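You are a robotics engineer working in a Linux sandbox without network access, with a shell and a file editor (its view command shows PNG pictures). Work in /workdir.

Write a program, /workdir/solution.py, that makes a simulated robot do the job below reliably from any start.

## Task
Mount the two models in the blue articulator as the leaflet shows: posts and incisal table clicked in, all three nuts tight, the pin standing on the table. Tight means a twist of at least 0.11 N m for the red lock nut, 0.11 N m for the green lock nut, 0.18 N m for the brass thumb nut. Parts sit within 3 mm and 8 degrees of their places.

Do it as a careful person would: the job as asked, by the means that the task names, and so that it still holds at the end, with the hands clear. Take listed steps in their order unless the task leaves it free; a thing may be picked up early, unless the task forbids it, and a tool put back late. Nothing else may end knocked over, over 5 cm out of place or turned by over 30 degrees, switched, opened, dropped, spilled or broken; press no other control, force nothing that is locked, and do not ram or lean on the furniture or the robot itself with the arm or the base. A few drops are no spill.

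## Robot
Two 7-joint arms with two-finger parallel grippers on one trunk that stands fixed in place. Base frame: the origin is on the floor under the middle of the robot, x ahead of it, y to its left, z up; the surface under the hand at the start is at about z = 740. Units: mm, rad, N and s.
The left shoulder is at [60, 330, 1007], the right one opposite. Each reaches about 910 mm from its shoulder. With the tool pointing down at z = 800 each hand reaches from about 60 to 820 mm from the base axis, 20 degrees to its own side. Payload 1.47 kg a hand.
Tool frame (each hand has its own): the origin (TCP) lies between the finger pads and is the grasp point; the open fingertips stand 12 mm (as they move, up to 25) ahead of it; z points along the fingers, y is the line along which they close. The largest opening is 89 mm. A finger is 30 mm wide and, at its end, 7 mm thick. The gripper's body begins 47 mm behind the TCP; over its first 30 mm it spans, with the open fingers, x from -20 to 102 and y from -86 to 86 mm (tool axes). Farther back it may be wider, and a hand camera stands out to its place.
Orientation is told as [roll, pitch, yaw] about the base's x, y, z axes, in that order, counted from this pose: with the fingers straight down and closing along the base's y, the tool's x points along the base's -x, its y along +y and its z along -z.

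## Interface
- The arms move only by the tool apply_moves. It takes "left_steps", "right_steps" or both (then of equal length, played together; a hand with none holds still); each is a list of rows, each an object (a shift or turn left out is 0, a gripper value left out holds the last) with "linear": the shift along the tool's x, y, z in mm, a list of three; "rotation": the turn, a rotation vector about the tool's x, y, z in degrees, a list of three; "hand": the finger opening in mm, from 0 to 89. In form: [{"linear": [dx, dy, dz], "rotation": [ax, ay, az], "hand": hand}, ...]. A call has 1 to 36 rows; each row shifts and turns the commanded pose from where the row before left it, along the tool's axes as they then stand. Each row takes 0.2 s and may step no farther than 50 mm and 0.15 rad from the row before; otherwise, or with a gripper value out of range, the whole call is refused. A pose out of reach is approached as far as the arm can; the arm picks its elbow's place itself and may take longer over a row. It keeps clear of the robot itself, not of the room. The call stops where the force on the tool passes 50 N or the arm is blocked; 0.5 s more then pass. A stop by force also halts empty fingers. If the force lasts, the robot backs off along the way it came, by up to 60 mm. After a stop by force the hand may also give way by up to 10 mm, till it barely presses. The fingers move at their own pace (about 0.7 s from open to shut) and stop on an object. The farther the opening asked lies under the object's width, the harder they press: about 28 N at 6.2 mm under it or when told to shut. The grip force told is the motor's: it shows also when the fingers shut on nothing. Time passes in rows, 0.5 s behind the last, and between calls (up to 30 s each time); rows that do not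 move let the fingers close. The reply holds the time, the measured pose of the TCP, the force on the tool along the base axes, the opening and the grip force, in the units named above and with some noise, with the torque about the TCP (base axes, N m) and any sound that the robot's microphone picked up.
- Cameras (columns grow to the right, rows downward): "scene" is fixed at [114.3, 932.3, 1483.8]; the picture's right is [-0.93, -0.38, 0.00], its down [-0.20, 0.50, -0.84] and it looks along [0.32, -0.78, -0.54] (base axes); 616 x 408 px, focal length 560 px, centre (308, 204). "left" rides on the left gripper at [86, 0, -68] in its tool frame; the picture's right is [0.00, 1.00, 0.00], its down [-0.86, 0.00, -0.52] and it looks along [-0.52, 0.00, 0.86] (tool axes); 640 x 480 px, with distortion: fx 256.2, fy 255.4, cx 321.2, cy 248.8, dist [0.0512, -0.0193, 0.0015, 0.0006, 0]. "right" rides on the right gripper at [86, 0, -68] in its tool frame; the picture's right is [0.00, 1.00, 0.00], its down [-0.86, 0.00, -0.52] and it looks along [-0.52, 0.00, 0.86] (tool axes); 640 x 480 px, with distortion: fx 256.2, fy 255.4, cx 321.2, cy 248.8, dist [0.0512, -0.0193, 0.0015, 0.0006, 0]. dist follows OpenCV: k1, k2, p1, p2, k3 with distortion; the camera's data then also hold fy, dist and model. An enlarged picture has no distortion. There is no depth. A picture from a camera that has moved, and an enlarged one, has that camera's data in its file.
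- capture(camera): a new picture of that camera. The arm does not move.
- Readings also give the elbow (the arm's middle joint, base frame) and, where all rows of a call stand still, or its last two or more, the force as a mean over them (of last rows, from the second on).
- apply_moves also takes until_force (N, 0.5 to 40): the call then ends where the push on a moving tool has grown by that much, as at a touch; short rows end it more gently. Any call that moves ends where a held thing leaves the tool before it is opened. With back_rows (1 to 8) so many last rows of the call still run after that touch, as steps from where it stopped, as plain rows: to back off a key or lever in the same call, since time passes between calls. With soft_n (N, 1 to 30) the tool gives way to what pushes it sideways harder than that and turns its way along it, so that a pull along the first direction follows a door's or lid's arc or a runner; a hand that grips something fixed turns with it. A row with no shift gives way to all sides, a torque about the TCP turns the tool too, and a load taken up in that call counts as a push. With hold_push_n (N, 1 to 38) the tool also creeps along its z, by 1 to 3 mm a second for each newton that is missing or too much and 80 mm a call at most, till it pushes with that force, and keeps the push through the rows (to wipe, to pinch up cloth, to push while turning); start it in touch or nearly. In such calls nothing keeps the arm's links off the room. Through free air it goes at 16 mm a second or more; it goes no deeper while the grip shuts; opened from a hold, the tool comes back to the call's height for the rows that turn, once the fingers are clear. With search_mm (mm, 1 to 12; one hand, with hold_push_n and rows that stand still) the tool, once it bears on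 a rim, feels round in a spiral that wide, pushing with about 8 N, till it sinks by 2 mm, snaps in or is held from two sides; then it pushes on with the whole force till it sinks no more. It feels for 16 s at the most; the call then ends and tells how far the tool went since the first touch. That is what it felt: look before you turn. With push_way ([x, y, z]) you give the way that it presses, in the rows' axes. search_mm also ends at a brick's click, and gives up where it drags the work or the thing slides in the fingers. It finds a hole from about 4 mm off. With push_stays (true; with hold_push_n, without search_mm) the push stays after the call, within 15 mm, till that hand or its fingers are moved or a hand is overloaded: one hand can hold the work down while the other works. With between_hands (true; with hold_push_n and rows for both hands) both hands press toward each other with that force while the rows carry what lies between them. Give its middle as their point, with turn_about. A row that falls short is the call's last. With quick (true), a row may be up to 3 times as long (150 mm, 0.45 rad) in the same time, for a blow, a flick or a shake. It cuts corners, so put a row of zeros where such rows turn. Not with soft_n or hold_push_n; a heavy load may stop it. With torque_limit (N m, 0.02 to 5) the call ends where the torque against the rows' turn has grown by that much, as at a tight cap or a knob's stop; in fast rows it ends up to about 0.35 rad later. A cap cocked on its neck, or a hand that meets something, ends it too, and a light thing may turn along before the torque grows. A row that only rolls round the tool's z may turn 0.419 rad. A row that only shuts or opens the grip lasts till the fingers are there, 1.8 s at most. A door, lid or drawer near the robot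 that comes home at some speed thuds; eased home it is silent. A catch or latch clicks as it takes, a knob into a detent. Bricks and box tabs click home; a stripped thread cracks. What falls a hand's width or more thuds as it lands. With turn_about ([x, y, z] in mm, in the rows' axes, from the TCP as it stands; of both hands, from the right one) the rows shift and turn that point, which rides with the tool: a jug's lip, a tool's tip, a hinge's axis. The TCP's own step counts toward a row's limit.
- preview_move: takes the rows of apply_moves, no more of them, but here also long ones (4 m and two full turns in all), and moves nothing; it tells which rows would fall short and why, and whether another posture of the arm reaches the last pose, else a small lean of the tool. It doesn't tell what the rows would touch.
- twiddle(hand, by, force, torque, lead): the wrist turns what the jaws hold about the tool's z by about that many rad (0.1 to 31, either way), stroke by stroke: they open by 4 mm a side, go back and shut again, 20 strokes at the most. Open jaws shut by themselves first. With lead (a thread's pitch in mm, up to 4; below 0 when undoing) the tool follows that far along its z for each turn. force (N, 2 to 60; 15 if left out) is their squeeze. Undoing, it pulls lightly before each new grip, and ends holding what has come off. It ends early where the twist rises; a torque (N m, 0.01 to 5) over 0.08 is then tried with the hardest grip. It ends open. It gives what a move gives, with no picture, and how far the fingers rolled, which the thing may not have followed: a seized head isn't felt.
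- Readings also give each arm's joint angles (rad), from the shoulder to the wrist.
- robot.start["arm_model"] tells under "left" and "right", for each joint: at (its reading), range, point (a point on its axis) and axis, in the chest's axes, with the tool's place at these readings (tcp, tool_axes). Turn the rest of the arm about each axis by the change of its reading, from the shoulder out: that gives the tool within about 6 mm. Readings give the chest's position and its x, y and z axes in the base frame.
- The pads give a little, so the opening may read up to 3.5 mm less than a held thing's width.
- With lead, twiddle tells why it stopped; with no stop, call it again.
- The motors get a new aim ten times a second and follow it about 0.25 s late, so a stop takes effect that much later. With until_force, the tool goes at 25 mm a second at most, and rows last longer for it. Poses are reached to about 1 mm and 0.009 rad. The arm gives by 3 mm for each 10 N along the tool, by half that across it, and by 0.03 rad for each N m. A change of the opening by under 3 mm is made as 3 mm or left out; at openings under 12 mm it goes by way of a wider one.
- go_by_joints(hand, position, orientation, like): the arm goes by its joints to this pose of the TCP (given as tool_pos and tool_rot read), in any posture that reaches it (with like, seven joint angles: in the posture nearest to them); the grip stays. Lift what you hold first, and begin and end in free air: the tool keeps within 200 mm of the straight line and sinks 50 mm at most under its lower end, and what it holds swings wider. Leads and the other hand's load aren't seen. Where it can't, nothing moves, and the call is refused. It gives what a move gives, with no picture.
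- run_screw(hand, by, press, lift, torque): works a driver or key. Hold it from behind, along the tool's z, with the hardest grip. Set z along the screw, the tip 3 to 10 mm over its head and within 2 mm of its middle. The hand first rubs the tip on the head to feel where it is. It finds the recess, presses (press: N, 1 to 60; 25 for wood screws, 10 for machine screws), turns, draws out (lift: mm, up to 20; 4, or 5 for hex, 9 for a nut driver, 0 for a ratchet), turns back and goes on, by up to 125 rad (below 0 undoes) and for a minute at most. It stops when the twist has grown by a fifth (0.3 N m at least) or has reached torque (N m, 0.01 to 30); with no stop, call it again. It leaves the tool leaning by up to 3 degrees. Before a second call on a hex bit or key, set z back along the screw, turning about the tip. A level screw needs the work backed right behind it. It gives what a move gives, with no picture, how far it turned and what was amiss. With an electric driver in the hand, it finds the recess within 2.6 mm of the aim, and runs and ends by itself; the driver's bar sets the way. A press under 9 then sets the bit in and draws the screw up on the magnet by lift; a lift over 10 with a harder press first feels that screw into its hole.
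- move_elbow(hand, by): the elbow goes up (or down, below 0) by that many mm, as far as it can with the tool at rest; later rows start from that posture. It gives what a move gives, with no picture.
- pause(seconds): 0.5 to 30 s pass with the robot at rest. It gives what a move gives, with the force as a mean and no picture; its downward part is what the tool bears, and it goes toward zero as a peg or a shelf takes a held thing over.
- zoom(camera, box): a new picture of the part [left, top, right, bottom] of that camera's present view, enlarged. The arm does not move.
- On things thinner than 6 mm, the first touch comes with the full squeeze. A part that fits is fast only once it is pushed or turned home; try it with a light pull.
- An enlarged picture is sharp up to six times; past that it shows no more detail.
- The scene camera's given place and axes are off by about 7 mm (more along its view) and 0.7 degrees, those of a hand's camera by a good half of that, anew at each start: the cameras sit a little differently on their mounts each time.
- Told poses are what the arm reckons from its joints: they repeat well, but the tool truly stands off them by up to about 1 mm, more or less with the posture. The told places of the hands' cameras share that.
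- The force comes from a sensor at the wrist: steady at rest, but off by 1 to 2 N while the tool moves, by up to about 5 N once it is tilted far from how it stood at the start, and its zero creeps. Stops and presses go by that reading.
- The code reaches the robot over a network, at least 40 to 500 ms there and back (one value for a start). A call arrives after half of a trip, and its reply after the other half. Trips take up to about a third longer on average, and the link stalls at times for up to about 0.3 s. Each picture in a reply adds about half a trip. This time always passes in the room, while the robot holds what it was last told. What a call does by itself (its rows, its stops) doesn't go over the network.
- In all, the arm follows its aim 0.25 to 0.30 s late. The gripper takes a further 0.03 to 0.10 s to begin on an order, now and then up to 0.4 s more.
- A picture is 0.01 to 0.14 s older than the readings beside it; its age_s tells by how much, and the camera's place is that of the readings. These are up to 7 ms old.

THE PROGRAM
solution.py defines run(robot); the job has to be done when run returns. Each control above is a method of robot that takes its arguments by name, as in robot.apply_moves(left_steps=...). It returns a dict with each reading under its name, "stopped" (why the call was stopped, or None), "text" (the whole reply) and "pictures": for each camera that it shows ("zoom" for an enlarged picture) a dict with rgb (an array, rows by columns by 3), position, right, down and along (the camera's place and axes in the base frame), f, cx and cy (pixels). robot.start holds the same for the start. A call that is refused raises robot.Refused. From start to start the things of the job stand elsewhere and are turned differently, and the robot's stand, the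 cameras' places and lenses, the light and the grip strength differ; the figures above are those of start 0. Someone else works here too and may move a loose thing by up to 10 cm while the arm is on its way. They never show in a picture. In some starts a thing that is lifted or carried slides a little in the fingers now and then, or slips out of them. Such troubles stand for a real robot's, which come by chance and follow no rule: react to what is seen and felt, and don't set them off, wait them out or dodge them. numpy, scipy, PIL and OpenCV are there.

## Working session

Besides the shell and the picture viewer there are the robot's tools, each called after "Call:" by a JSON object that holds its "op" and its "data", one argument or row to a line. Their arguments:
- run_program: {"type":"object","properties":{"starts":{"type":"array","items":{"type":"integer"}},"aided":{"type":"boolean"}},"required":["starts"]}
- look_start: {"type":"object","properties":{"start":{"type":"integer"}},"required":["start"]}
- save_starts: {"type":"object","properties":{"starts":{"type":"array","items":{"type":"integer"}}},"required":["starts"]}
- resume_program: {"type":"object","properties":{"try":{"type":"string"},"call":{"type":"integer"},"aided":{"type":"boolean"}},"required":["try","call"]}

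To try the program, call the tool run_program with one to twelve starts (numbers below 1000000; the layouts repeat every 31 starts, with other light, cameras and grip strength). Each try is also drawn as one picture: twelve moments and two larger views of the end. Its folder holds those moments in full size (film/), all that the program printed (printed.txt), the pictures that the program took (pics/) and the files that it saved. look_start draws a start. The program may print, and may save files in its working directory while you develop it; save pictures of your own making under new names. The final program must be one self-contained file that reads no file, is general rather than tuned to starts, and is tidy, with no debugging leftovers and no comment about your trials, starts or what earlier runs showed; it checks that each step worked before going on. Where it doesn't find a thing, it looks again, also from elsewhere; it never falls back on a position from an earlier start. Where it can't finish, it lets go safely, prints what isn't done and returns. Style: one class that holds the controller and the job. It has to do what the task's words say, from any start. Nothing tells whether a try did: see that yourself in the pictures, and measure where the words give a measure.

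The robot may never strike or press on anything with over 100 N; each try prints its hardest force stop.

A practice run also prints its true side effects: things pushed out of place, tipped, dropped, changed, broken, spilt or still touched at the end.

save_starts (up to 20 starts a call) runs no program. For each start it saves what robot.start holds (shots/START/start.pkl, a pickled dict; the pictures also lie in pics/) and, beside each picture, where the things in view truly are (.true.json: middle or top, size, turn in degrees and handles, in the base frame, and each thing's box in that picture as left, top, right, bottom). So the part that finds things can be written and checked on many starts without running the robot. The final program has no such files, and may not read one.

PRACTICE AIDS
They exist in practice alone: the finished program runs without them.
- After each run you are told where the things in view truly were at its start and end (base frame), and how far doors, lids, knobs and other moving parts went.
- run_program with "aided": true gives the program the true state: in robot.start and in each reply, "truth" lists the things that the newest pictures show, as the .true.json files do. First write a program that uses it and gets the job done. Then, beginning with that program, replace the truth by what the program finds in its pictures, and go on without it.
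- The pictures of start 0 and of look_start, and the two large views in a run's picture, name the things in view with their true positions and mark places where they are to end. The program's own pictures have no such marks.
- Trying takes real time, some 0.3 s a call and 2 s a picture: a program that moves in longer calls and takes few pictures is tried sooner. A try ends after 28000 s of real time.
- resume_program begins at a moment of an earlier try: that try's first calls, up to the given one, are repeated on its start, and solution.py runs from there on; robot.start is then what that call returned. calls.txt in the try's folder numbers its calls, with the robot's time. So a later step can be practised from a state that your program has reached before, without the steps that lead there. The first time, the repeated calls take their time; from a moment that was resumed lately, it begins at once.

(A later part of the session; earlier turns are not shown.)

```bash
cd /workdir; sed -n 1,330p src/c_job.py
```

```text
GOOD, FAIR = 0.38, 0.3  # shares of a model's edges that a sure and a likely fit meet


class Articulator:
    """The controller of both arms, and the job."""

    def __init__(self, robot):
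        self.robot = robot
        self.reading = dict(robot.start)
        self.parts = make_parts()
        self.aim = {hand: self.tool(hand) for hand in SIDE}
        self.mount = {hand: MOUNT for hand in SIDE}
        self.shoulder = {hand: np.add(robot.start['chest position'], robot.start['arm_model'][hand]['point'][0])
                         for hand in SIDE}
        self.lens = {hand: robot.start['pictures'][hand] for hand in SIDE}
        self.parked = set()
        self.where = {}
        self.held = None
        self.mounted = []
        self.racked = set(RACKED)
        self.leeway = {name: 2.3 if name in STACK else 3.5 for name in ORDER}
        self.strangers = np.zeros((0, 3))
        self.misses = []
        self.shaken = False
        self.snapped = False
        self.bias = 0.0

    # ------------------------------------------------------------ moving

    def note(self, reply):
        self.reading.update(reply)
        self.snapped |= 'snap' in str(reply.get('heard'))
        return reply

    def tool(self, hand):
        T = np.eye(4)
        T[:3, :3] = Rotation.from_euler('xyz', self.reading[hand + '_tool_rot']).as_matrix()
        T[:3, 3] = self.reading[hand + '_tool_pos']
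        return T @ DOWN

    def opening(self, hand):
        return self.reading[hand + '_grip_width']

    def force(self, hand):
        return np.array(self.reading[hand + '_contact_force'], float)

    def holding(self, hand):
        return self.held is not None and self.held.hand == hand

    def play(self, hand, poses, grip=None, rest=0, **options):
        """Takes the tool through the poses, one a row. Returns why it was stopped, if it was."""
        poses = list(poses) + [poses[-1] if len(poses) else self.aim[hand]] * rest
        for first in range(0, len(poses), 36):
            rows = []
            for T in poses[first:first + 36]:
                step = inv(self.aim[hand]) @ T
                rows.append({'linear': step[:3, 3].tolist(), 'rotation': (turn_of(step) / DEG).tolist()})
                self.aim[hand] = T
            if grip is not None:
                rows[0]['hand'] = float(np.clip(grip, 0, 89))
            stopped = self.note(self.robot.apply_moves(**{hand + '_steps': rows}, **options))['stopped']
            distance, angle = gap(self.aim[hand], self.tool(hand))
            if stopped or distance > 2 or angle > 0.015 or 'hold_push_n' in options:
                self.aim[hand] = self.tool(hand)
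            if stopped or (distance > 6 or angle > 0.06) and 'hold_push_n' not in options:
                return stopped or 'fell short'
        return None

    def line(self, hand, goal, step=40.0, **options):
        return self.play(hand, between(self.aim[hand], goal, step), **options)

    def approach(self, hand, goal, height):
        """Sinks to about a height over the goal, taking out the lag that friction leaves in the joints."""
        self.line(hand, self.within_reach(hand, raised(goal, max(height + 4, self.aim[hand][2, 3] - goal[2, 3]))), 15)
        for level in height + np.array([4, 2, 1, 0, -0.5, -1, -1.5]):
            stopped = self.line(hand, raised(goal, level), 4, rest=2, until_force=7)
            if stopped:
                return stopped
            miss, self.bias = inv(raised(goal, level)) @ self.tool(hand), np.clip(self.force(hand)[2], -4, 4)
            if level < height + 3 and np.hypot(*(self.tool(hand) - goal)[:2, 3]) < 0.35:
                break
            self.aim[hand] = raised(goal, level) @ pose(0.6 * miss[:3, 3], 0.6 * turn_of(miss))
        return None

    def grip(self, hand, opening):
        self.play(hand, [], grip=opening, rest=3)

    def slack(self, hand, T):
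        """How much farther the arm could stretch at this pose."""
        flange = T[:3, 3] - 247 * T[:3, 2] - self.shoulder[hand]
        along = flange @ T[:3, 2]
        return 631 - np.hypot(along, np.linalg.norm(flange - along * T[:3, 2]) - 76)

    def within_reach(self, hand, T):
        inward = unit((self.shoulder[hand] - T[:3, 3]) * [1, 1, 0])
        for _ in range(4):
            T = pose(inward * max(0.0, -self.slack(hand, T))) @ T
        return T

    def bearing(self, hand, point):
        return np.arctan2(point[1] - self.shoulder[hand][1], point[0] - self.shoulder[hand][0])

    def wrist(self, hand, T):
        """The wrist's turn, from its stop with the camera toward the shoulder."""
        return wrap(SIDE[hand] * (yaw_of(T) - self.bearing(hand, T[:3, 3])) - 155 * DEG) + 155 * DEG

    def bend(self, hand, T):
        """About the sine of the wrist's bend; to get below zero, the forearm tends to roll over."""
        flange = T[:3, 3] - 247 * T[:3, 2] - self.shoulder[hand]
        span = np.clip(np.linalg.norm(flange), 100, 648)
        pitch = np.arcsin(-unit(flange)[2]) + np.arccos((span ** 2 + 351 ** 2 - 298 ** 2) / (2 * 351 * span))
        return -np.sin(pitch) * T[:3, 2] @ unit(flange * [1, 1, 0]) - np.cos(pitch) * T[2, 2]

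    def obstacles(self, *without):
        clouds = [apply(T, self.parts[name].model.cloud) for name, T in self.where.items() if name not in without]
        return np.concatenate(clouds + [self.strangers])

    def distance(self, points, *without):
        """How near the points come to anything, as seen from above."""
        return cKDTree(self.obstacles(*without)[:, :2]).query(points[:, :2])[0].min()

    def route(self, hand, goal, rise, retreat):
        """Up, across and down, with the wrist turning the way round that its joint allows."""
        start = self.aim[hand]
        turned = self.reading[hand + '_joint angles'][6] + np.pi - 15 * DEG
        first = turned + wrap(self.wrist(hand, start) - turned)
        yaws = [self.bearing(hand, T[:3, 3]) + SIDE[hand] * turn
                for T, turn in ((start, first), (goal, self.wrist(hand, goal)))]
        leans = [flat(yaw=-yaw) @ T for yaw, T in zip(yaws, (start, goal))]
        corners = [start]
        for t in np.linspace(0, 1, 2 + int(max(abs(yaws[1] - yaws[0]) / 0.25, gap(start, goal)[0] / 78))):
            T = flat(yaw=yaws[0] + t * (yaws[1] - yaws[0])) @ leans[0] @ pose(turn=t * turn_of(inv(leans[0]) @ leans[1]))
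            T[:3, 3] = start[:3, 3] + t * (goal[:3, 3] - start[:3, 3])
            T[0, 3] -= retreat * min(1.0, 4 * t, 4 - 4 * t)
            if rise:
                T[2, 3] = max(start[2, 3], goal[2, 3]) + rise
            corners.append(self.within_reach(hand, T))
        corners.append(goal)
        return [T for A, B in zip(corners, corners[1:]) if np.dot(gap(A, B), [1, 100]) > 0.01 for T in between(A, B)]

    def fly(self, hand, goal, grip=None):
        """Goes to a pose in free air, by the lowest route that keeps clear of everything."""
        cloud, opening = self.obstacles(), max(self.opening(hand), grip or 0)
        load = self.holding(hand) and (cKDTree(cloud), apply(self.held.pose, self.parts[self.held.name].model.cloud[::3]))

        def clearance(T):
            free = min(hand_clearance(T, opening, cloud), *heights(T, opening))
            if load:
                points = apply(T, load[1])
                free = min(free, load[0].query(points, distance_upper_bound=40)[0].min(), points[:, 2].min() - TABLE)
            return free

        wanted = min(18.0, clearance(self.aim[hand]) - 1, clearance(goal) - 1)
        best, path = -1.0, []
        for rise, retreat in ((0, 0), (1, 0), (30, 0), (60, 0), (95, 0), (60, 70), (130, 0), (110, 80), (170, 130)):
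            poses = self.route(hand, goal, rise, retreat)
            free = min(map(clearance, poses), default=wanted)
            if free > best:
                best, path = free, poses
            if free >= wanted:
                break
        stopped = self.play(hand, path, grip=grip, rest=2)
        if not stopped and gap(self.tool(hand), goal)[0] > 1.5:
            stopped = self.line(hand, goal, rest=2)
        return not stopped and np.dot(gap(self.tool(hand), goal), [1, 100]) < 8

    def travel(self, hand, goal, grip=None):
        """Takes a hand to a pose over the work, with the other one out of its way. Tells if it got there."""
        self.park('left' if hand == 'right' else 'right')
        for _ in range(2):
            if self.twisted(hand):
                self.note(self.robot.move_elbow(hand=hand, by=150))
                self.aim[hand] = self.tool(hand)
            if self.twisted(hand, 1.9 if self.holding(hand) else 1.0):
                self.park(hand)
            self.parked.discard(hand)
            arrived = self.fly(hand, goal, grip)
            if not self.twisted(hand, 1.9):
                break
        return arrived

    def twisted(self, hand, limit=1.0):
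        return np.abs(np.take(self.reading[hand + '_joint angles'], [2, 4])).max() > limit

    def park(self, hand):
        """Takes a hand aside and, if its arm has wound itself up, back to a plain posture."""
        rest = tool_pose(self.shoulder[hand] + (400, 200 * SIDE[hand], -20), 120 * DEG * SIDE[hand])
        if hand in self.parked:
            return
        if self.tool(hand)[2, 3] < rest[2, 3] + 40:
            self.fly(hand, rest)
        if self.twisted(hand) or gap(self.tool(hand), rest)[0] > 10:
            try:
                self.note(self.robot.go_by_joints(hand=hand, position=rest[:3, 3].tolist(),
                                                  orientation=[0, 0, yaw_of(rest)], like=PLAIN_POSTURE))
                self.aim[hand] = self.tool(hand)
            except self.robot.Refused:
                self.fly(hand, rest)
        self.parked.add(hand)

    # ------------------------------------------------------------ looking

    def pixels(self, hand, T, points):
        """Where points would lie in the hand camera's whole picture with the tool at T."""
        lens, d = self.lens[hand], apply(inv(T @ self.mount[hand]), points)
        xy = d[:, :2] / np.maximum(d[:, 2:], 1.0)
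        r2 = np.minimum((xy ** 2).sum(1, keepdims=True), 2.5)
        return xy * (1 + lens['dist'][0] * r2 + lens['dist'][1] * r2 ** 2) * lens['f'] + [lens['cx'], lens['cy']]

    def shoot(self, hand, points, margin=0.0, name=None):
        """An enlarged picture of the points and a margin round them, with what could hide the named part in it."""
        T, size = self.tool(hand), np.array(self.lens[hand]['rgb'].shape[1::-1])
        pixels = self.pixels(hand, T, np.concatenate([points + d for d in np.r_[np.eye(3)[:2], -np.eye(3)[:2]] * margin]))
        low, high = pixels.min(0) - 3, pixels.max(0) + 3
        half = size * np.clip(((high - low) / size).max(), 1 / 6, 1) / 2
        middle = np.clip((low + high) / 2, half, size - half)
        area = np.round(np.r_[middle - half, middle + half]).astype(int).tolist()
        picture = self.robot.zoom(camera=hand, box=area)['pictures']['zoom']
        axes = np.stack([picture['right'], picture['down'], picture['along']], 1)
        T[:3, :3] = Rotation.from_matrix(axes @ MOUNT[:3, :3].T).as_matrix()
        carried = {self.held.name: T @ self.held.pose} if self.holding(hand) else {}
        others = [(self.parts[other].model, at) for other, at in {**self.where, **carried}.items()
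                  if other != name and np.linalg.norm(at[:2, 3] - points[:, :2].mean(0)) < 200]
        return SimpleNamespace(hand=hand, tool=T, camera=T @ self.mount[hand], f=picture['f'], cx=picture['cx'],
                               cy=picture['cy'], image=cv2.GaussianBlur(picture['rgb'].astype(np.float32), (0, 0), 1.0),
                               others=[(finger_model(round(self.opening(hand))), T)] + others)

    def wide_view(self, hand):
        view = self.shoot(hand, apply(self.tool(hand), [(0, 0, 200)]), 900)
        view.tones = tones(view)
        return view

    def measure(self, hand, name, guess, span=4.0, swing=6 * DEG, doubt=(0.6, 0.004)):
        """Fits a part within span and swing of a guess; doubt is that in its height and lean."""
        p = self.parts[name]
        shot = self.shoot(hand, apply(guess, p.model.corners), span + 2, name)
        step = max(1.0, span / 9)
        turn = 1.6 * step / np.linalg.norm((p.model.high - p.model.low)[:2] / 2.4)
        count = int(min(swing, np.pi / p.fold) / turn + 0.5) if p.fold else 0
        poses = [about(guess, guess[:3, 3], (0, 0, k * turn)) for k in range(-count, count + 1)]
        spread = (3, 3, doubt[0], doubt[1], doubt[1], 0.1 if p.fold else 1e-4)
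        fits = [refine([shot], p.model, T, spread, 1.5 * step)
                for T in search([shot], p.model, poses, lattice(np.eye(3)[:2], span, step), step)]
        return max(fits, key=lambda fit: fit[1], default=(guess, 0.0)) + (shot,)

    def fit_held(self, shot, guess, span, swing, keep, skews=(0,)):
        """The best fit of the held part, slid by span and swung by swing degrees at most between the pads.

        Returns its worth, which also grows with how much of the part it shows, its pose and its score.
        """
        p, step, closing = self.parts[self.held.name], max(1.0, span / 14), shot.tool[:3, 1]
        pads = apply(shot.tool, (0, 0, fingertip(self.opening(shot.hand)) - self.held.hold.depth / 2))
        poses = [about(guess, pads, (closing * a + np.cross(closing, guess[:3, 2]) * b) * DEG)
                 for a in range(-swing, swing + 1, 3) for b in skews]
        spread = (1, 1, 0.6, 0.03, 0.03, 0.04 if p.fold else 1e-4)
        starts = [guess] + search([shot], p.model, poses, lattice(shot.tool[:3, [0, 2]].T, span, step), step, keep)
        fits = [refine([shot], p.model, T, spread, 2.0) for T in starts]
        return max(((score * shown([shot], p.model, T) ** 0.5 * (1.05 if T is fits[0][0] else 1), T, score)
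                    for T, score in fits), key=lambda fit: fit[0])

    def measure_held(self, hand):
        """Finds how the part sits between the fingers, looking again if it has moved far. Returns the score."""
        name = self.held.name
        skews = range(-8, 9, 2) if self.parts[name].tall else (0,)
        for _ in range(3):
            shot = self.shoot(hand, apply(self.tool(hand) @ self.held.pose, self.parts[name].model.corners), 7, name)
            guess = shot.tool @ self.held.pose
            near = self.fit_held(shot, guess, 6, 12, 3, skews)
            far = self.fit_held(shot, self.fit_held(shot, guess, 21, 27, 6)[1], 5, 12, 3, skews)
            _, T, score = far if far[0] > 1.1 * near[0] else near
            self.held.pose = inv(shot.tool) @ T
            if np.dot(gap(guess, T), [1, 30]) < 4:
                break
        return score

    def go_round(self, hand, points, distance):
        """Stops the hand at up to five poses round the points, from which its camera sees them ahead of the fingers."""
        middle, cloud = (points.min(0) + points.max(0)) / 2, self.obstacles()
        sight = apply(self.mount[hand], (0, -0.17 * distance, 0.985 * distance))
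        for turn, tilts in ((25, (-15, -25)), (85, (10, -5, -20)), (150, (0, 20, 35, 50)), (225, (20, 35, 5, 50)),
                            (295, (-10, 5, -25))):
            for tilt in tilts:
                T = tool_pose(middle, self.bearing(hand, middle) + SIDE[hand] * turn * DEG, tilt * DEG)
                T = self.within_reach(hand, T @ pose(-sight))
                pixels = self.pixels(hand, T, points)
                seen = (pixels > 10).all() and (pixels < (630, 340)).all()
                if seen and 10 * DEG < self.wrist(hand, T) < 320 * DEG and hand_clearance(T, 89, cloud) > 25:
                    if self.travel(hand, T, 89):
                        yield T
                    break

    def calibrate(self, hand):
        """Finds how the camera sits on the hand, from views of the frame all round."""
        frame, shots = self.parts['frame'].model, []
        for _ in self.go_round(hand, apply(self.where['frame'], frame.corners), 240):
            guess = shots[-1].seen if shots else self.where['frame']
            T, _, shot = self.measure(hand, 'frame', guess, 18, 6 * DEG, (5, 0.015))
            shot.seen, score = refine([shot], frame, T, (3, 3, 5, 0.02, 0.02, 0.02))
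            shot.edges = find_edges(shot, frame, shot.seen, 0.8)
            shots += [shot] * int(score > 0.4)
        if len(shots) < 3:
            return False
        start, mount = flat(*shots[0].seen[:2, 3], TABLE, yaw_of(shots[0].seen)), self.mount[hand]

        def errors(x):
            return np.concatenate([edge_errors(s.edges, start @ flat(*x[6:10]),
                                               pose(x[10 + 3 * k:13 + 3 * k]) @ s.tool @ mount @ pose(x[:3], x[3:6]))
                                   for k, s in enumerate(shots)])

        spread = np.r_[4, 4, 5, 0.008, 0.008, 0.008, 20, 20, 0.2, 0.1, np.full(3 * len(shots), 0.25)]
        x = np.zeros(len(spread))
        for tolerance in (15, 5, 1.5, 0.5, 0.3):
            x, score = solve(errors, [s.edges for s in shots], x, spread, tolerance)
        if score > 0.4:
            self.mount[hand], self.where['frame'] = mount @ pose(x[:3], x[3:6]), start @ flat(*x[6:10])
        return score > 0.4

    # ------------------------------------------------------------ finding

    def survey(self, names, everywhere=False):
        """Looks over the table for these parts, first where the first one was. Returns the views, and what is missing."""
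        before, quality, views = dict(self.where), dict.fromkeys(names, 0.0), []
        stations = [('left', 420, 150), ('left', 680, 150), ('right', 420, -290), ('right', 680, -290)]
        if not everywhere and names[0] in before:
            stations.sort(key=lambda s: np.linalg.norm(before[names[0]][:2, 3] - s[1:] - (60, 0)))
        further = [('right', 540, -70), ('left', 540, 330), ('right', 540, -460), ('left', 330, -60)]
        for hand, x, y in stations + further:
            if min(quality.values()) > 0.2 and (len(views) >= len(stations) or not everywhere):
                break
            T = tool_pose((0, 0, 0), np.pi, 27 * DEG)
```

```bash
cd /workdir; sed -n 330,660p src/c_job.py
```

```text
            T = tool_pose((0, 0, 0), np.pi, 27 * DEG)
            T = self.within_reach(hand, pose((x, y, TABLE + 380) - apply(T, self.mount[hand][:3, 3])) @ T)
            if not self.travel(hand, T, None if self.holding(hand) else 89):
                continue
            view = self.wide_view(hand)
            views.append(view)
            for name in names:
                p = self.parts[name]
                for likeness, guess in spots(view, p.model, p.colour, p.fold):
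                    if name == 'rack':
                        likeness *= self.rack_signs(view, guess, before)
                    known = quality[name] > 0.3 and gap(guess, self.where[name])[0] < 25
                    taken = not everywhere and name in ORDER and self.distance(guess[None, :3, 3], name) < 8
                    if likeness > max(0.35, quality[name]) and not known and not taken:
                        swing = 12 * DEG if np.ptp(p.model.corners) > 100 else np.pi
                        T, score, _ = self.measure(hand, name, guess, 16, swing, (3, 0.01))
                        if score > (FAIR if everywhere else GOOD) and likeness * score > quality[name]:
                            quality[name] = likeness * score
                            self.settle(name, self.face_rack(hand, upright(T)) if name == 'rack' else upright(T))
        return views, [name for name in names if not quality[name]]

    def rack_signs(self, view, guess, before):
        """What tells the rack from other white bars: its last place, or else the colours of its posts."""
        if 'rack' in before:
            return 1.5 * (gap(guess, before['rack'])[0] < 190)
        heads = apply(guess, [[(x, y, 71) for x in range(-64, 65, 4) for y in (-12, -4, 4, 12)]])
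        masks = [painted(view, self.parts[name].colour).astype(np.float32) for name in POSTS]
        return 0.9 * sum(min(1.0, 30 * sample(mask, project(view, heads)[0]).mean()) for mask in masks)

    def face_rack(self, hand, T):
        """The rack's pose, turned the way round in which the parts that it holds fit best."""
        for name in self.racked:
            self.where.pop(name, None)
        return max((T, T @ flat(yaw=np.pi)), key=lambda T: sum(
            self.measure(hand, name, T @ RACKED[name], 3, 0)[1] for name in self.racked))

    def settle(self, name, T):
        """Notes where a part stands, and with it what it carries."""
        if name == 'frame':
            self.where.update({rider: T @ inv(self.where[name]) @ self.where[rider] for rider in self.mounted})
        if name == 'rack':
            self.where.update({rider: T @ RACKED[rider] for rider in self.racked})
        self.where[name] = T

    def map_table(self, names):
        """Finds these parts, and takes everything else on the table as something to keep clear of."""
        views, missing = self.survey(names, everywhere=True)
        if missing:
            raise RuntimeError('cannot find the ' + ' or the '.join(missing))
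        self.strangers = relief(views, [(self.parts[name].model, self.where[name]) for name in names])

    def hunt(self, name, place):
        """Looks round a place for a part, whichever way up it may lie. Tells if it is found."""
        p, place = self.parts[name], np.r_[place[:2], TABLE]
        hand = max(SIDE, key=lambda hand: self.slack(hand, tool_pose(place, 0)))
        alike = [(self.parts[other].model, T) for other, T in self.where.items()
                 if other != name and self.parts[other].colour == p.colour]
        alike += [(MOUTH, self.where['rack'] @ RACKED[post]) for post in POSTS if p.colour == 'black']
        views = [self.wide_view(hand) for _ in self.go_round(hand, place + lattice(np.eye(3)[:2], 40, 40), 280)]
        found = lumps(views, p.colour, alike, self.obstacles(name)) if len(views) > 1 else []
        found = [(np.linalg.norm(point - place) - 25 * np.log(size), point) for point, size in found
                 if cKDTree(self.strangers[:, :2]).query(point[:2])[0] > 6]
        for _, point in sorted(found, key=lambda f: f[0])[:3]:
            reach = np.linalg.norm(p.model.corners - p.head, axis=1).max() + 6
            ring = point + np.c_[circle(reach, corners=8), np.zeros(8)]
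            shots = [self.shoot(hand, ring, 0, name) for _ in self.go_round(hand, point + 0.6 * (ring - point), 220)]
            shots.sort(key=lambda shot: unit(point - shot.camera[:3, 3])[2])
            T, score = fit_any_way(shots, p.model, p.fold, p.head, point) if len(shots) > 1 else (None, 0.0)
            if score > GOOD:
                self.racked.discard(name)
                self.where[name] = upright(T) if standing(T) else T
                return True
        return False

    def find(self, name, fallen=False):
        """Looks for a part that has been moved, on its own or with the rack, or that has fallen."""
        last = apply(self.where[name], self.parts[name].model.middle)
        if name in self.racked:
            self.survey(['rack'])
            if np.linalg.norm(apply(self.where[name], self.parts[name].model.middle) - last) > 6:
                return
        places = sorted(product((450, 690), (-280, 0, 280)), key=lambda place: np.linalg.norm(last[:2] - place))
        ways = [partial(self.hunt, name, place) for place in [last] + places + [last] if name in ORDER]
        if name not in RACKED:
            ways.insert(int(fallen), lambda: not self.survey([name])[1])
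            ways.append(lambda: not self.survey([name])[1])
        if not any(way() for way in ways):
            raise RuntimeError(f'cannot find the {name}')

    def locate(self, hand, name):
        """Measures a part from where the hand is. Tells if it was there; if not, it is looked for."""
        guess = self.where[name]
        doubt = (0.6, 0.004) if standing(guess) else (0.8, 0.03)
        for span, swing in ((5, 6), (16, 25), (45, 45))[:3 if name == 'frame' else 2 - tumbled(guess)]:
            T, score, _ = self.measure(hand, name, guess, span, swing * DEG, doubt)
            if score > (FAIR if tumbled(guess) else GOOD):
                if not tumbled(guess) or gap(T, guess)[0] >= 2:
                    self.settle(name, upright(T) if standing(guess) else T)
                return True
        self.find(name, tumbled(guess))
        return False

    # ------------------------------------------------------------ choosing a grasp

    def awkwardness(self, hand, T, opening, lift, cloud):
        """What speaks against gripping or letting go at this pose, coming from above; inf if it can't be done."""
        lean, (tips, body) = lean_of(T @ DOWN) / DEG, heights(T, opening)
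        if lean > 80 or tips < 0.3 or body < 3:
            return np.inf
        slack, wrist = min(self.slack(hand, T), self.slack(hand, raised(T, lift))), abs(self.wrist(hand, T) / DEG - 166)
        if slack < 0 or wrist > 156 - max(0.0, lean - 25):
            return np.inf
        cloud = cloud[cloud[:, 2] > TABLE + min(tips, body) - 2]
        free = min(body + 10, *(hand_clearance(raised(T, h), opening, cloud) for h in (0, 8, 20, lift)))
        if free < 1.5:
            return np.inf
        strain = 0.25 * max(0.0, lean - 48) + 0.15 * max(0.0, wrist - 125) + 60 * max(0.0, -self.bend(hand, T))
        return lean / 2 + 60 / free + 30 / (slack + 8) + strain

    def best_target(self, name, hand, hold, G, targets, cloud, limit=np.inf):
        """The cost and pose of the best target for a part in the grasp G, if one comes under the limit."""
        p, best = self.parts[name], (limit, None)
        for target in targets:
            cost = drawback(p, target)
            if cost < best[0]:
                cost += self.awkwardness(hand, target @ G, hold.gape - 1, max(40, p.entry + 8), cloud)
                best = (cost, target) if cost < best[0] else best
        return best

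    def plan(self, name, source, targets, ways, limit=np.inf, beside=()):
        """The handiest hand, and of the ways a hold and grasp, to take a part from its source to a target.

        At the target, the parts named in beside are known to leave room for the fingers.
        """
        clouds = [self.obstacles() if tumbled(source) else self.obstacles(name), self.obstacles(name, *beside)]
        near = [cloud[np.linalg.norm(cloud[:, :2] - T[:2, 3], axis=1) < 340]
                for cloud, T in zip(clouds, [source] + targets)]
        best = None
        for (hold, G), hand in product(ways, SIDE):
            cost = (hand in self.parked) + 0.7 * min(gap(self.aim[hand], source @ G)[1], 1.0)
            opening, least = hold.width + 11 if tumbled(source) else hold.gape + 4, lean_of(source @ G @ DOWN) / DEG / 2
            cost += self.awkwardness(hand, source @ G, opening, 40, near[0]) if cost + least < limit else np.inf
            if cost < limit:
                cost += 30 * sum(np.dot(gap(source @ G, T), [1, 60]) < 16 for T in self.misses)
                more, target = self.best_target(name, hand, hold, squared(hold, G), targets, near[1], limit - cost)
                if target is not None:
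                    limit = cost + more
                    best = SimpleNamespace(cost=limit, name=name, hand=hand, hold=hold, grasp=G, opening=opening,
                                           target=target)
        return best

    def seats(self, name):
        """All the poses that count as a part's seat."""
        fold = self.parts[name].fold or 12
        return [self.where['frame'] @ self.parts[name].seat @ flat(yaw=2 * np.pi * k / fold) for k in range(fold)]

    def nearest_seat(self, name):
        return min(self.seats(name), key=lambda T: gap(T, self.where[name])[1])

    def plan_mounting(self, name, source, tilt):
        """A grasp that takes a part straight to its seat. Of parts that lie tumbled, only tall ones go that way."""
        p = self.parts[name]
        ways = grasps(p.grips, tilt)
        if tumbled(source):
            ways = [(hold, G) for hold in (p.grips + p.spare) * p.tall for hold, G in pinches(hold, source)
                    if lean_of(G @ DOWN) < (tilt + 9) * DEG]
        return self.plan(name, source, self.seats(name), ways, beside=STACK * (name in STACK))

    def plan_righting(self, name):
        """The grasp and the landing at a free place that bring a tumbled part nearest to upright."""
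        p, source, best = self.parts[name], self.where[name], None
        for spots, hold in product(islice(self.clearings(name), 4), p.grips + p.spare):
            ways = pinches(hold, source)
            best = ways and self.plan(name, source, landings(p, hold, spots), ways, best.cost if best else np.inf) or best
        return best

    def plan_moving(self, name, shun):
        """A grasp and a free place for a part: clear of the shunned points, or else one to mount it from."""
        p = self.parts[name]
        for spots in self.clearings(name, shun):
            if not len(shun):
                spots = [T for T in spots if self.plan_mounting(name, T, 0)]
            plan = spots and self.plan(name, self.where[name], spots, grasps(p.grips + p.spare, 64))
            if plan:
                return plan
        return None

    def plan_nudge(self, name):
        """The hand, its first pose and the shift of a push with shut fingers that takes a part into the open."""
        points, others = apply(self.where[name], self.parts[name].model.cloud), self.obstacles(name)
        middle, cloud = points.mean(0), self.obstacles()
        beneath = (cKDTree(points[:, :2]).query(others[:, :2])[0] < 2) & (others[:, 2] < middle[2])
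        level = others[beneath, 2].max(initial=TABLE) + 2
        walls, ground = cKDTree(others[others[:, 2] > level]), cKDTree(others[:, :2])
        tightest = min(3.0, walls.query(points)[0].min() - 1)

        def merit(shift):
            room = ground.query((points + shift)[:, :2])[0].min()
            reach = max(self.slack(hand, tool_pose(middle + shift + (0, 0, 50), 0)) for hand in SIDE)
            return min(room, 45) + min(reach, 20) - 0.1 * np.linalg.norm(shift)

        shifts = np.concatenate([circle(length, corners=18) for length in (35, 60, 85)]) @ np.eye(2, 3)
        for shift in sorted(shifts, key=merit, reverse=True):
            if min(walls.query(points + t * shift)[0].min() for t in np.linspace(0, 1, 20)) < tightest:
                continue
            offers = []
            for yaw, tilt in product(range(0, 360, 20), (0, 20, -20, 40, -40)):
                T = tool_pose(middle, yaw * DEG, tilt * DEG) @ pose((np.sign(tilt) * 12, 0, -fingertip(0)))
                T = raised(T, level - TABLE - heights(T, 0)[0])
                while min(hand_clearance(raised(T, h), 0, points) for h in (0, 8, 20)) < 4:
                    T = pose(-3 * unit(shift)) @ T
                offers += [(self.awkwardness(hand, T, 0, 40, cloud), hand, T) for hand in SIDE]
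            for cost, hand, T in sorted(offers, key=lambda offer: offer[0])[:12]:
                cost += sum(self.awkwardness(hand, pose(t * shift) @ T, 0, 40, others) for t in (0.33, 0.67, 1))
                if cost < np.inf:
                    return hand, T, shift
        raise RuntimeError(f'cannot get hold of the {name}')

    def clearings(self, name, shun=()):
        """Free places for a part in easy reach, best first, each as its poses at twelve turns."""
        places = np.array(list(product(range(390, 640, 20), range(-380, 340, 20))), float)
        cloud, m = np.concatenate([self.obstacles(name), *shun]), self.parts[name].model
        room = cKDTree(cloud[:, :2]).query(places)[0] - max(np.linalg.norm(m.corners[:, :2], axis=1).max(), m.middle[2])
        merit = np.where(room > 8, np.minimum(room, 55), -np.inf)
        merit -= 0.08 * np.linalg.norm(places - (480, self.where['frame'][1, 3] / 2), axis=1)
        while np.isfinite(merit.max()):
            place = places[merit.argmax()]
            merit[np.linalg.norm(places - place, axis=1) < 70] = -np.inf
            yield [flat(*place, TABLE, yaw * DEG) for yaw in range(0, 360, 30)]

    # ------------------------------------------------------------ handling

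    def push(self, hand, force, **options):
        """Presses straight down for a moment, giving way sideways."""
        options = options or {'soft_n': 2 if force > 10 else 1}
        return self.play(hand, [], rest=10, hold_push_n=float(np.clip(force + self.bias, 1, 38)),
                         push_way=(-self.aim[hand][2, :3]).tolist(), **options)

    def touch(self, hand, goal, height, force=5):
        """Sinks from a height over the goal till something bears the hand."""
        return (self.approach(hand, goal, height)
                or self.line(hand, raised(goal, -8), 1.5, until_force=force))

    def rise(self, hand, height, **options):
        return self.line(hand, self.within_reach(hand, raised(self.aim[hand], height)), 10, rest=1, **options)

    def pick(self, plan):
        """Looks at the part once more and grips it. Tells if the fingers have it."""
        name, hand, hold = plan.name, plan.hand, plan.hold
        seen, cloud = self.where[name], self.obstacles()
        lookouts = [self.within_reach(hand, raised(seen @ plan.grasp, height)) for height in range(75, 180, 20)]
        self.travel(hand, max(lookouts, key=lambda T: min(12, hand_clearance(T, 89, cloud))), 89)
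        if not self.locate(hand, name):
            return False
        goal = self.where[name] @ plan.grasp
        if np.dot(gap(seen, self.where[name]), [1, 40]) > 8 or self.slack(hand, raised(goal, 40)) < -5:
            return False
        self.grip(hand, plan.opening)
        self.fly(hand, raised(goal, 40))
        if not self.line(hand, goal, 5, until_force=6, rest=1):
            self.grip(hand, 0)
            if -5 < self.opening(hand) - hold.width < 2.5:
                self.held = SimpleNamespace(name=name, hand=hand, hold=hold, source=self.where.pop(name))
                self.held.pose = inv(squared(hold, inv(self.held.source) @ self.tool(hand)))
                self.racked.discard(name)
                return True
            self.grip(hand, plan.opening)
        self.misses.append(goal)
        self.shaken |= name in ORDER and self.near_frame(name, 45)
        self.rise(hand, 60)
        return False

    def lift(self):
        """Raises the held part and tells if it came along. A post that slides between the pads is set back."""
        name, hand, source, start = self.held.name, self.held.hand, self.held.source, self.aim[self.held.hand]
        self.rise(hand, 40)
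        if name not in POSTS or tumbled(source) or self.opening(hand) < self.held.hold.width - 4:
            return True
        if self.measure_held(hand) > GOOD and self.offset(source)[0] > 27:
            return True
        self.line(hand, start, 4, until_force=4)
        self.let_go()
        self.where[name] = source
        self.misses.append(start)
        return False

    def still_held(self):
        """Tells if the part is between the fingers. If it has gone, it is looked for."""
        name, hand = self.held.name, self.held.hand
        if self.opening(hand) < self.held.hold.width - 4:
            self.grip(hand, 0)
        if self.opening(hand) > 3:
            return True
        self.where[name], self.held = upright(self.tool(hand) @ self.held.pose), None
        self.shaken |= self.near_frame(name, 45)
        self.find(name, fallen=True)
        self.shaken |= self.near_frame(name, 15)
        return False

    def near_frame(self, name, distance):
        frame, points = (apply(self.where[n], self.parts[n].model.cloud)[:, :2] for n in ('frame', name))
        return cKDTree(frame).query(points)[0].min() < distance

    def carry(self, target):
        """Takes the held part over a target and finds how it sits in the fingers. Tells if it is still held."""
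        hand, height = self.held.hand, max(55, self.parts[self.held.name].entry + 20)
        if not self.still_held():
            return False
        arrived = self.travel(hand, self.within_reach(hand, raised(target @ inv(self.held.pose), height)))
        if not self.still_held():
            return False
        self.held.sure = self.measure_held(hand) > GOOD and arrived
        return True

    def let_go(self, lift=True):
        name, hand = self.held.name, self.held.hand
        self.where[name] = self.tool(hand) @ self.held.pose
        self.grip(hand, self.held.hold.gape)
        self.held = None
        if lift:
            self.rise(hand, 35)
            self.rise(hand, 35)
            self.grip(hand, 89)

    def put_down(self, target):
        """Sets the held part on the table, and looks how it has come to rest."""
        name, hand = self.held.name, self.held.hand
        if self.carry(target):
            self.touch(hand, target @ inv(self.held.pose), 8, 4)
            if self.still_held():
                self.let_go()
```

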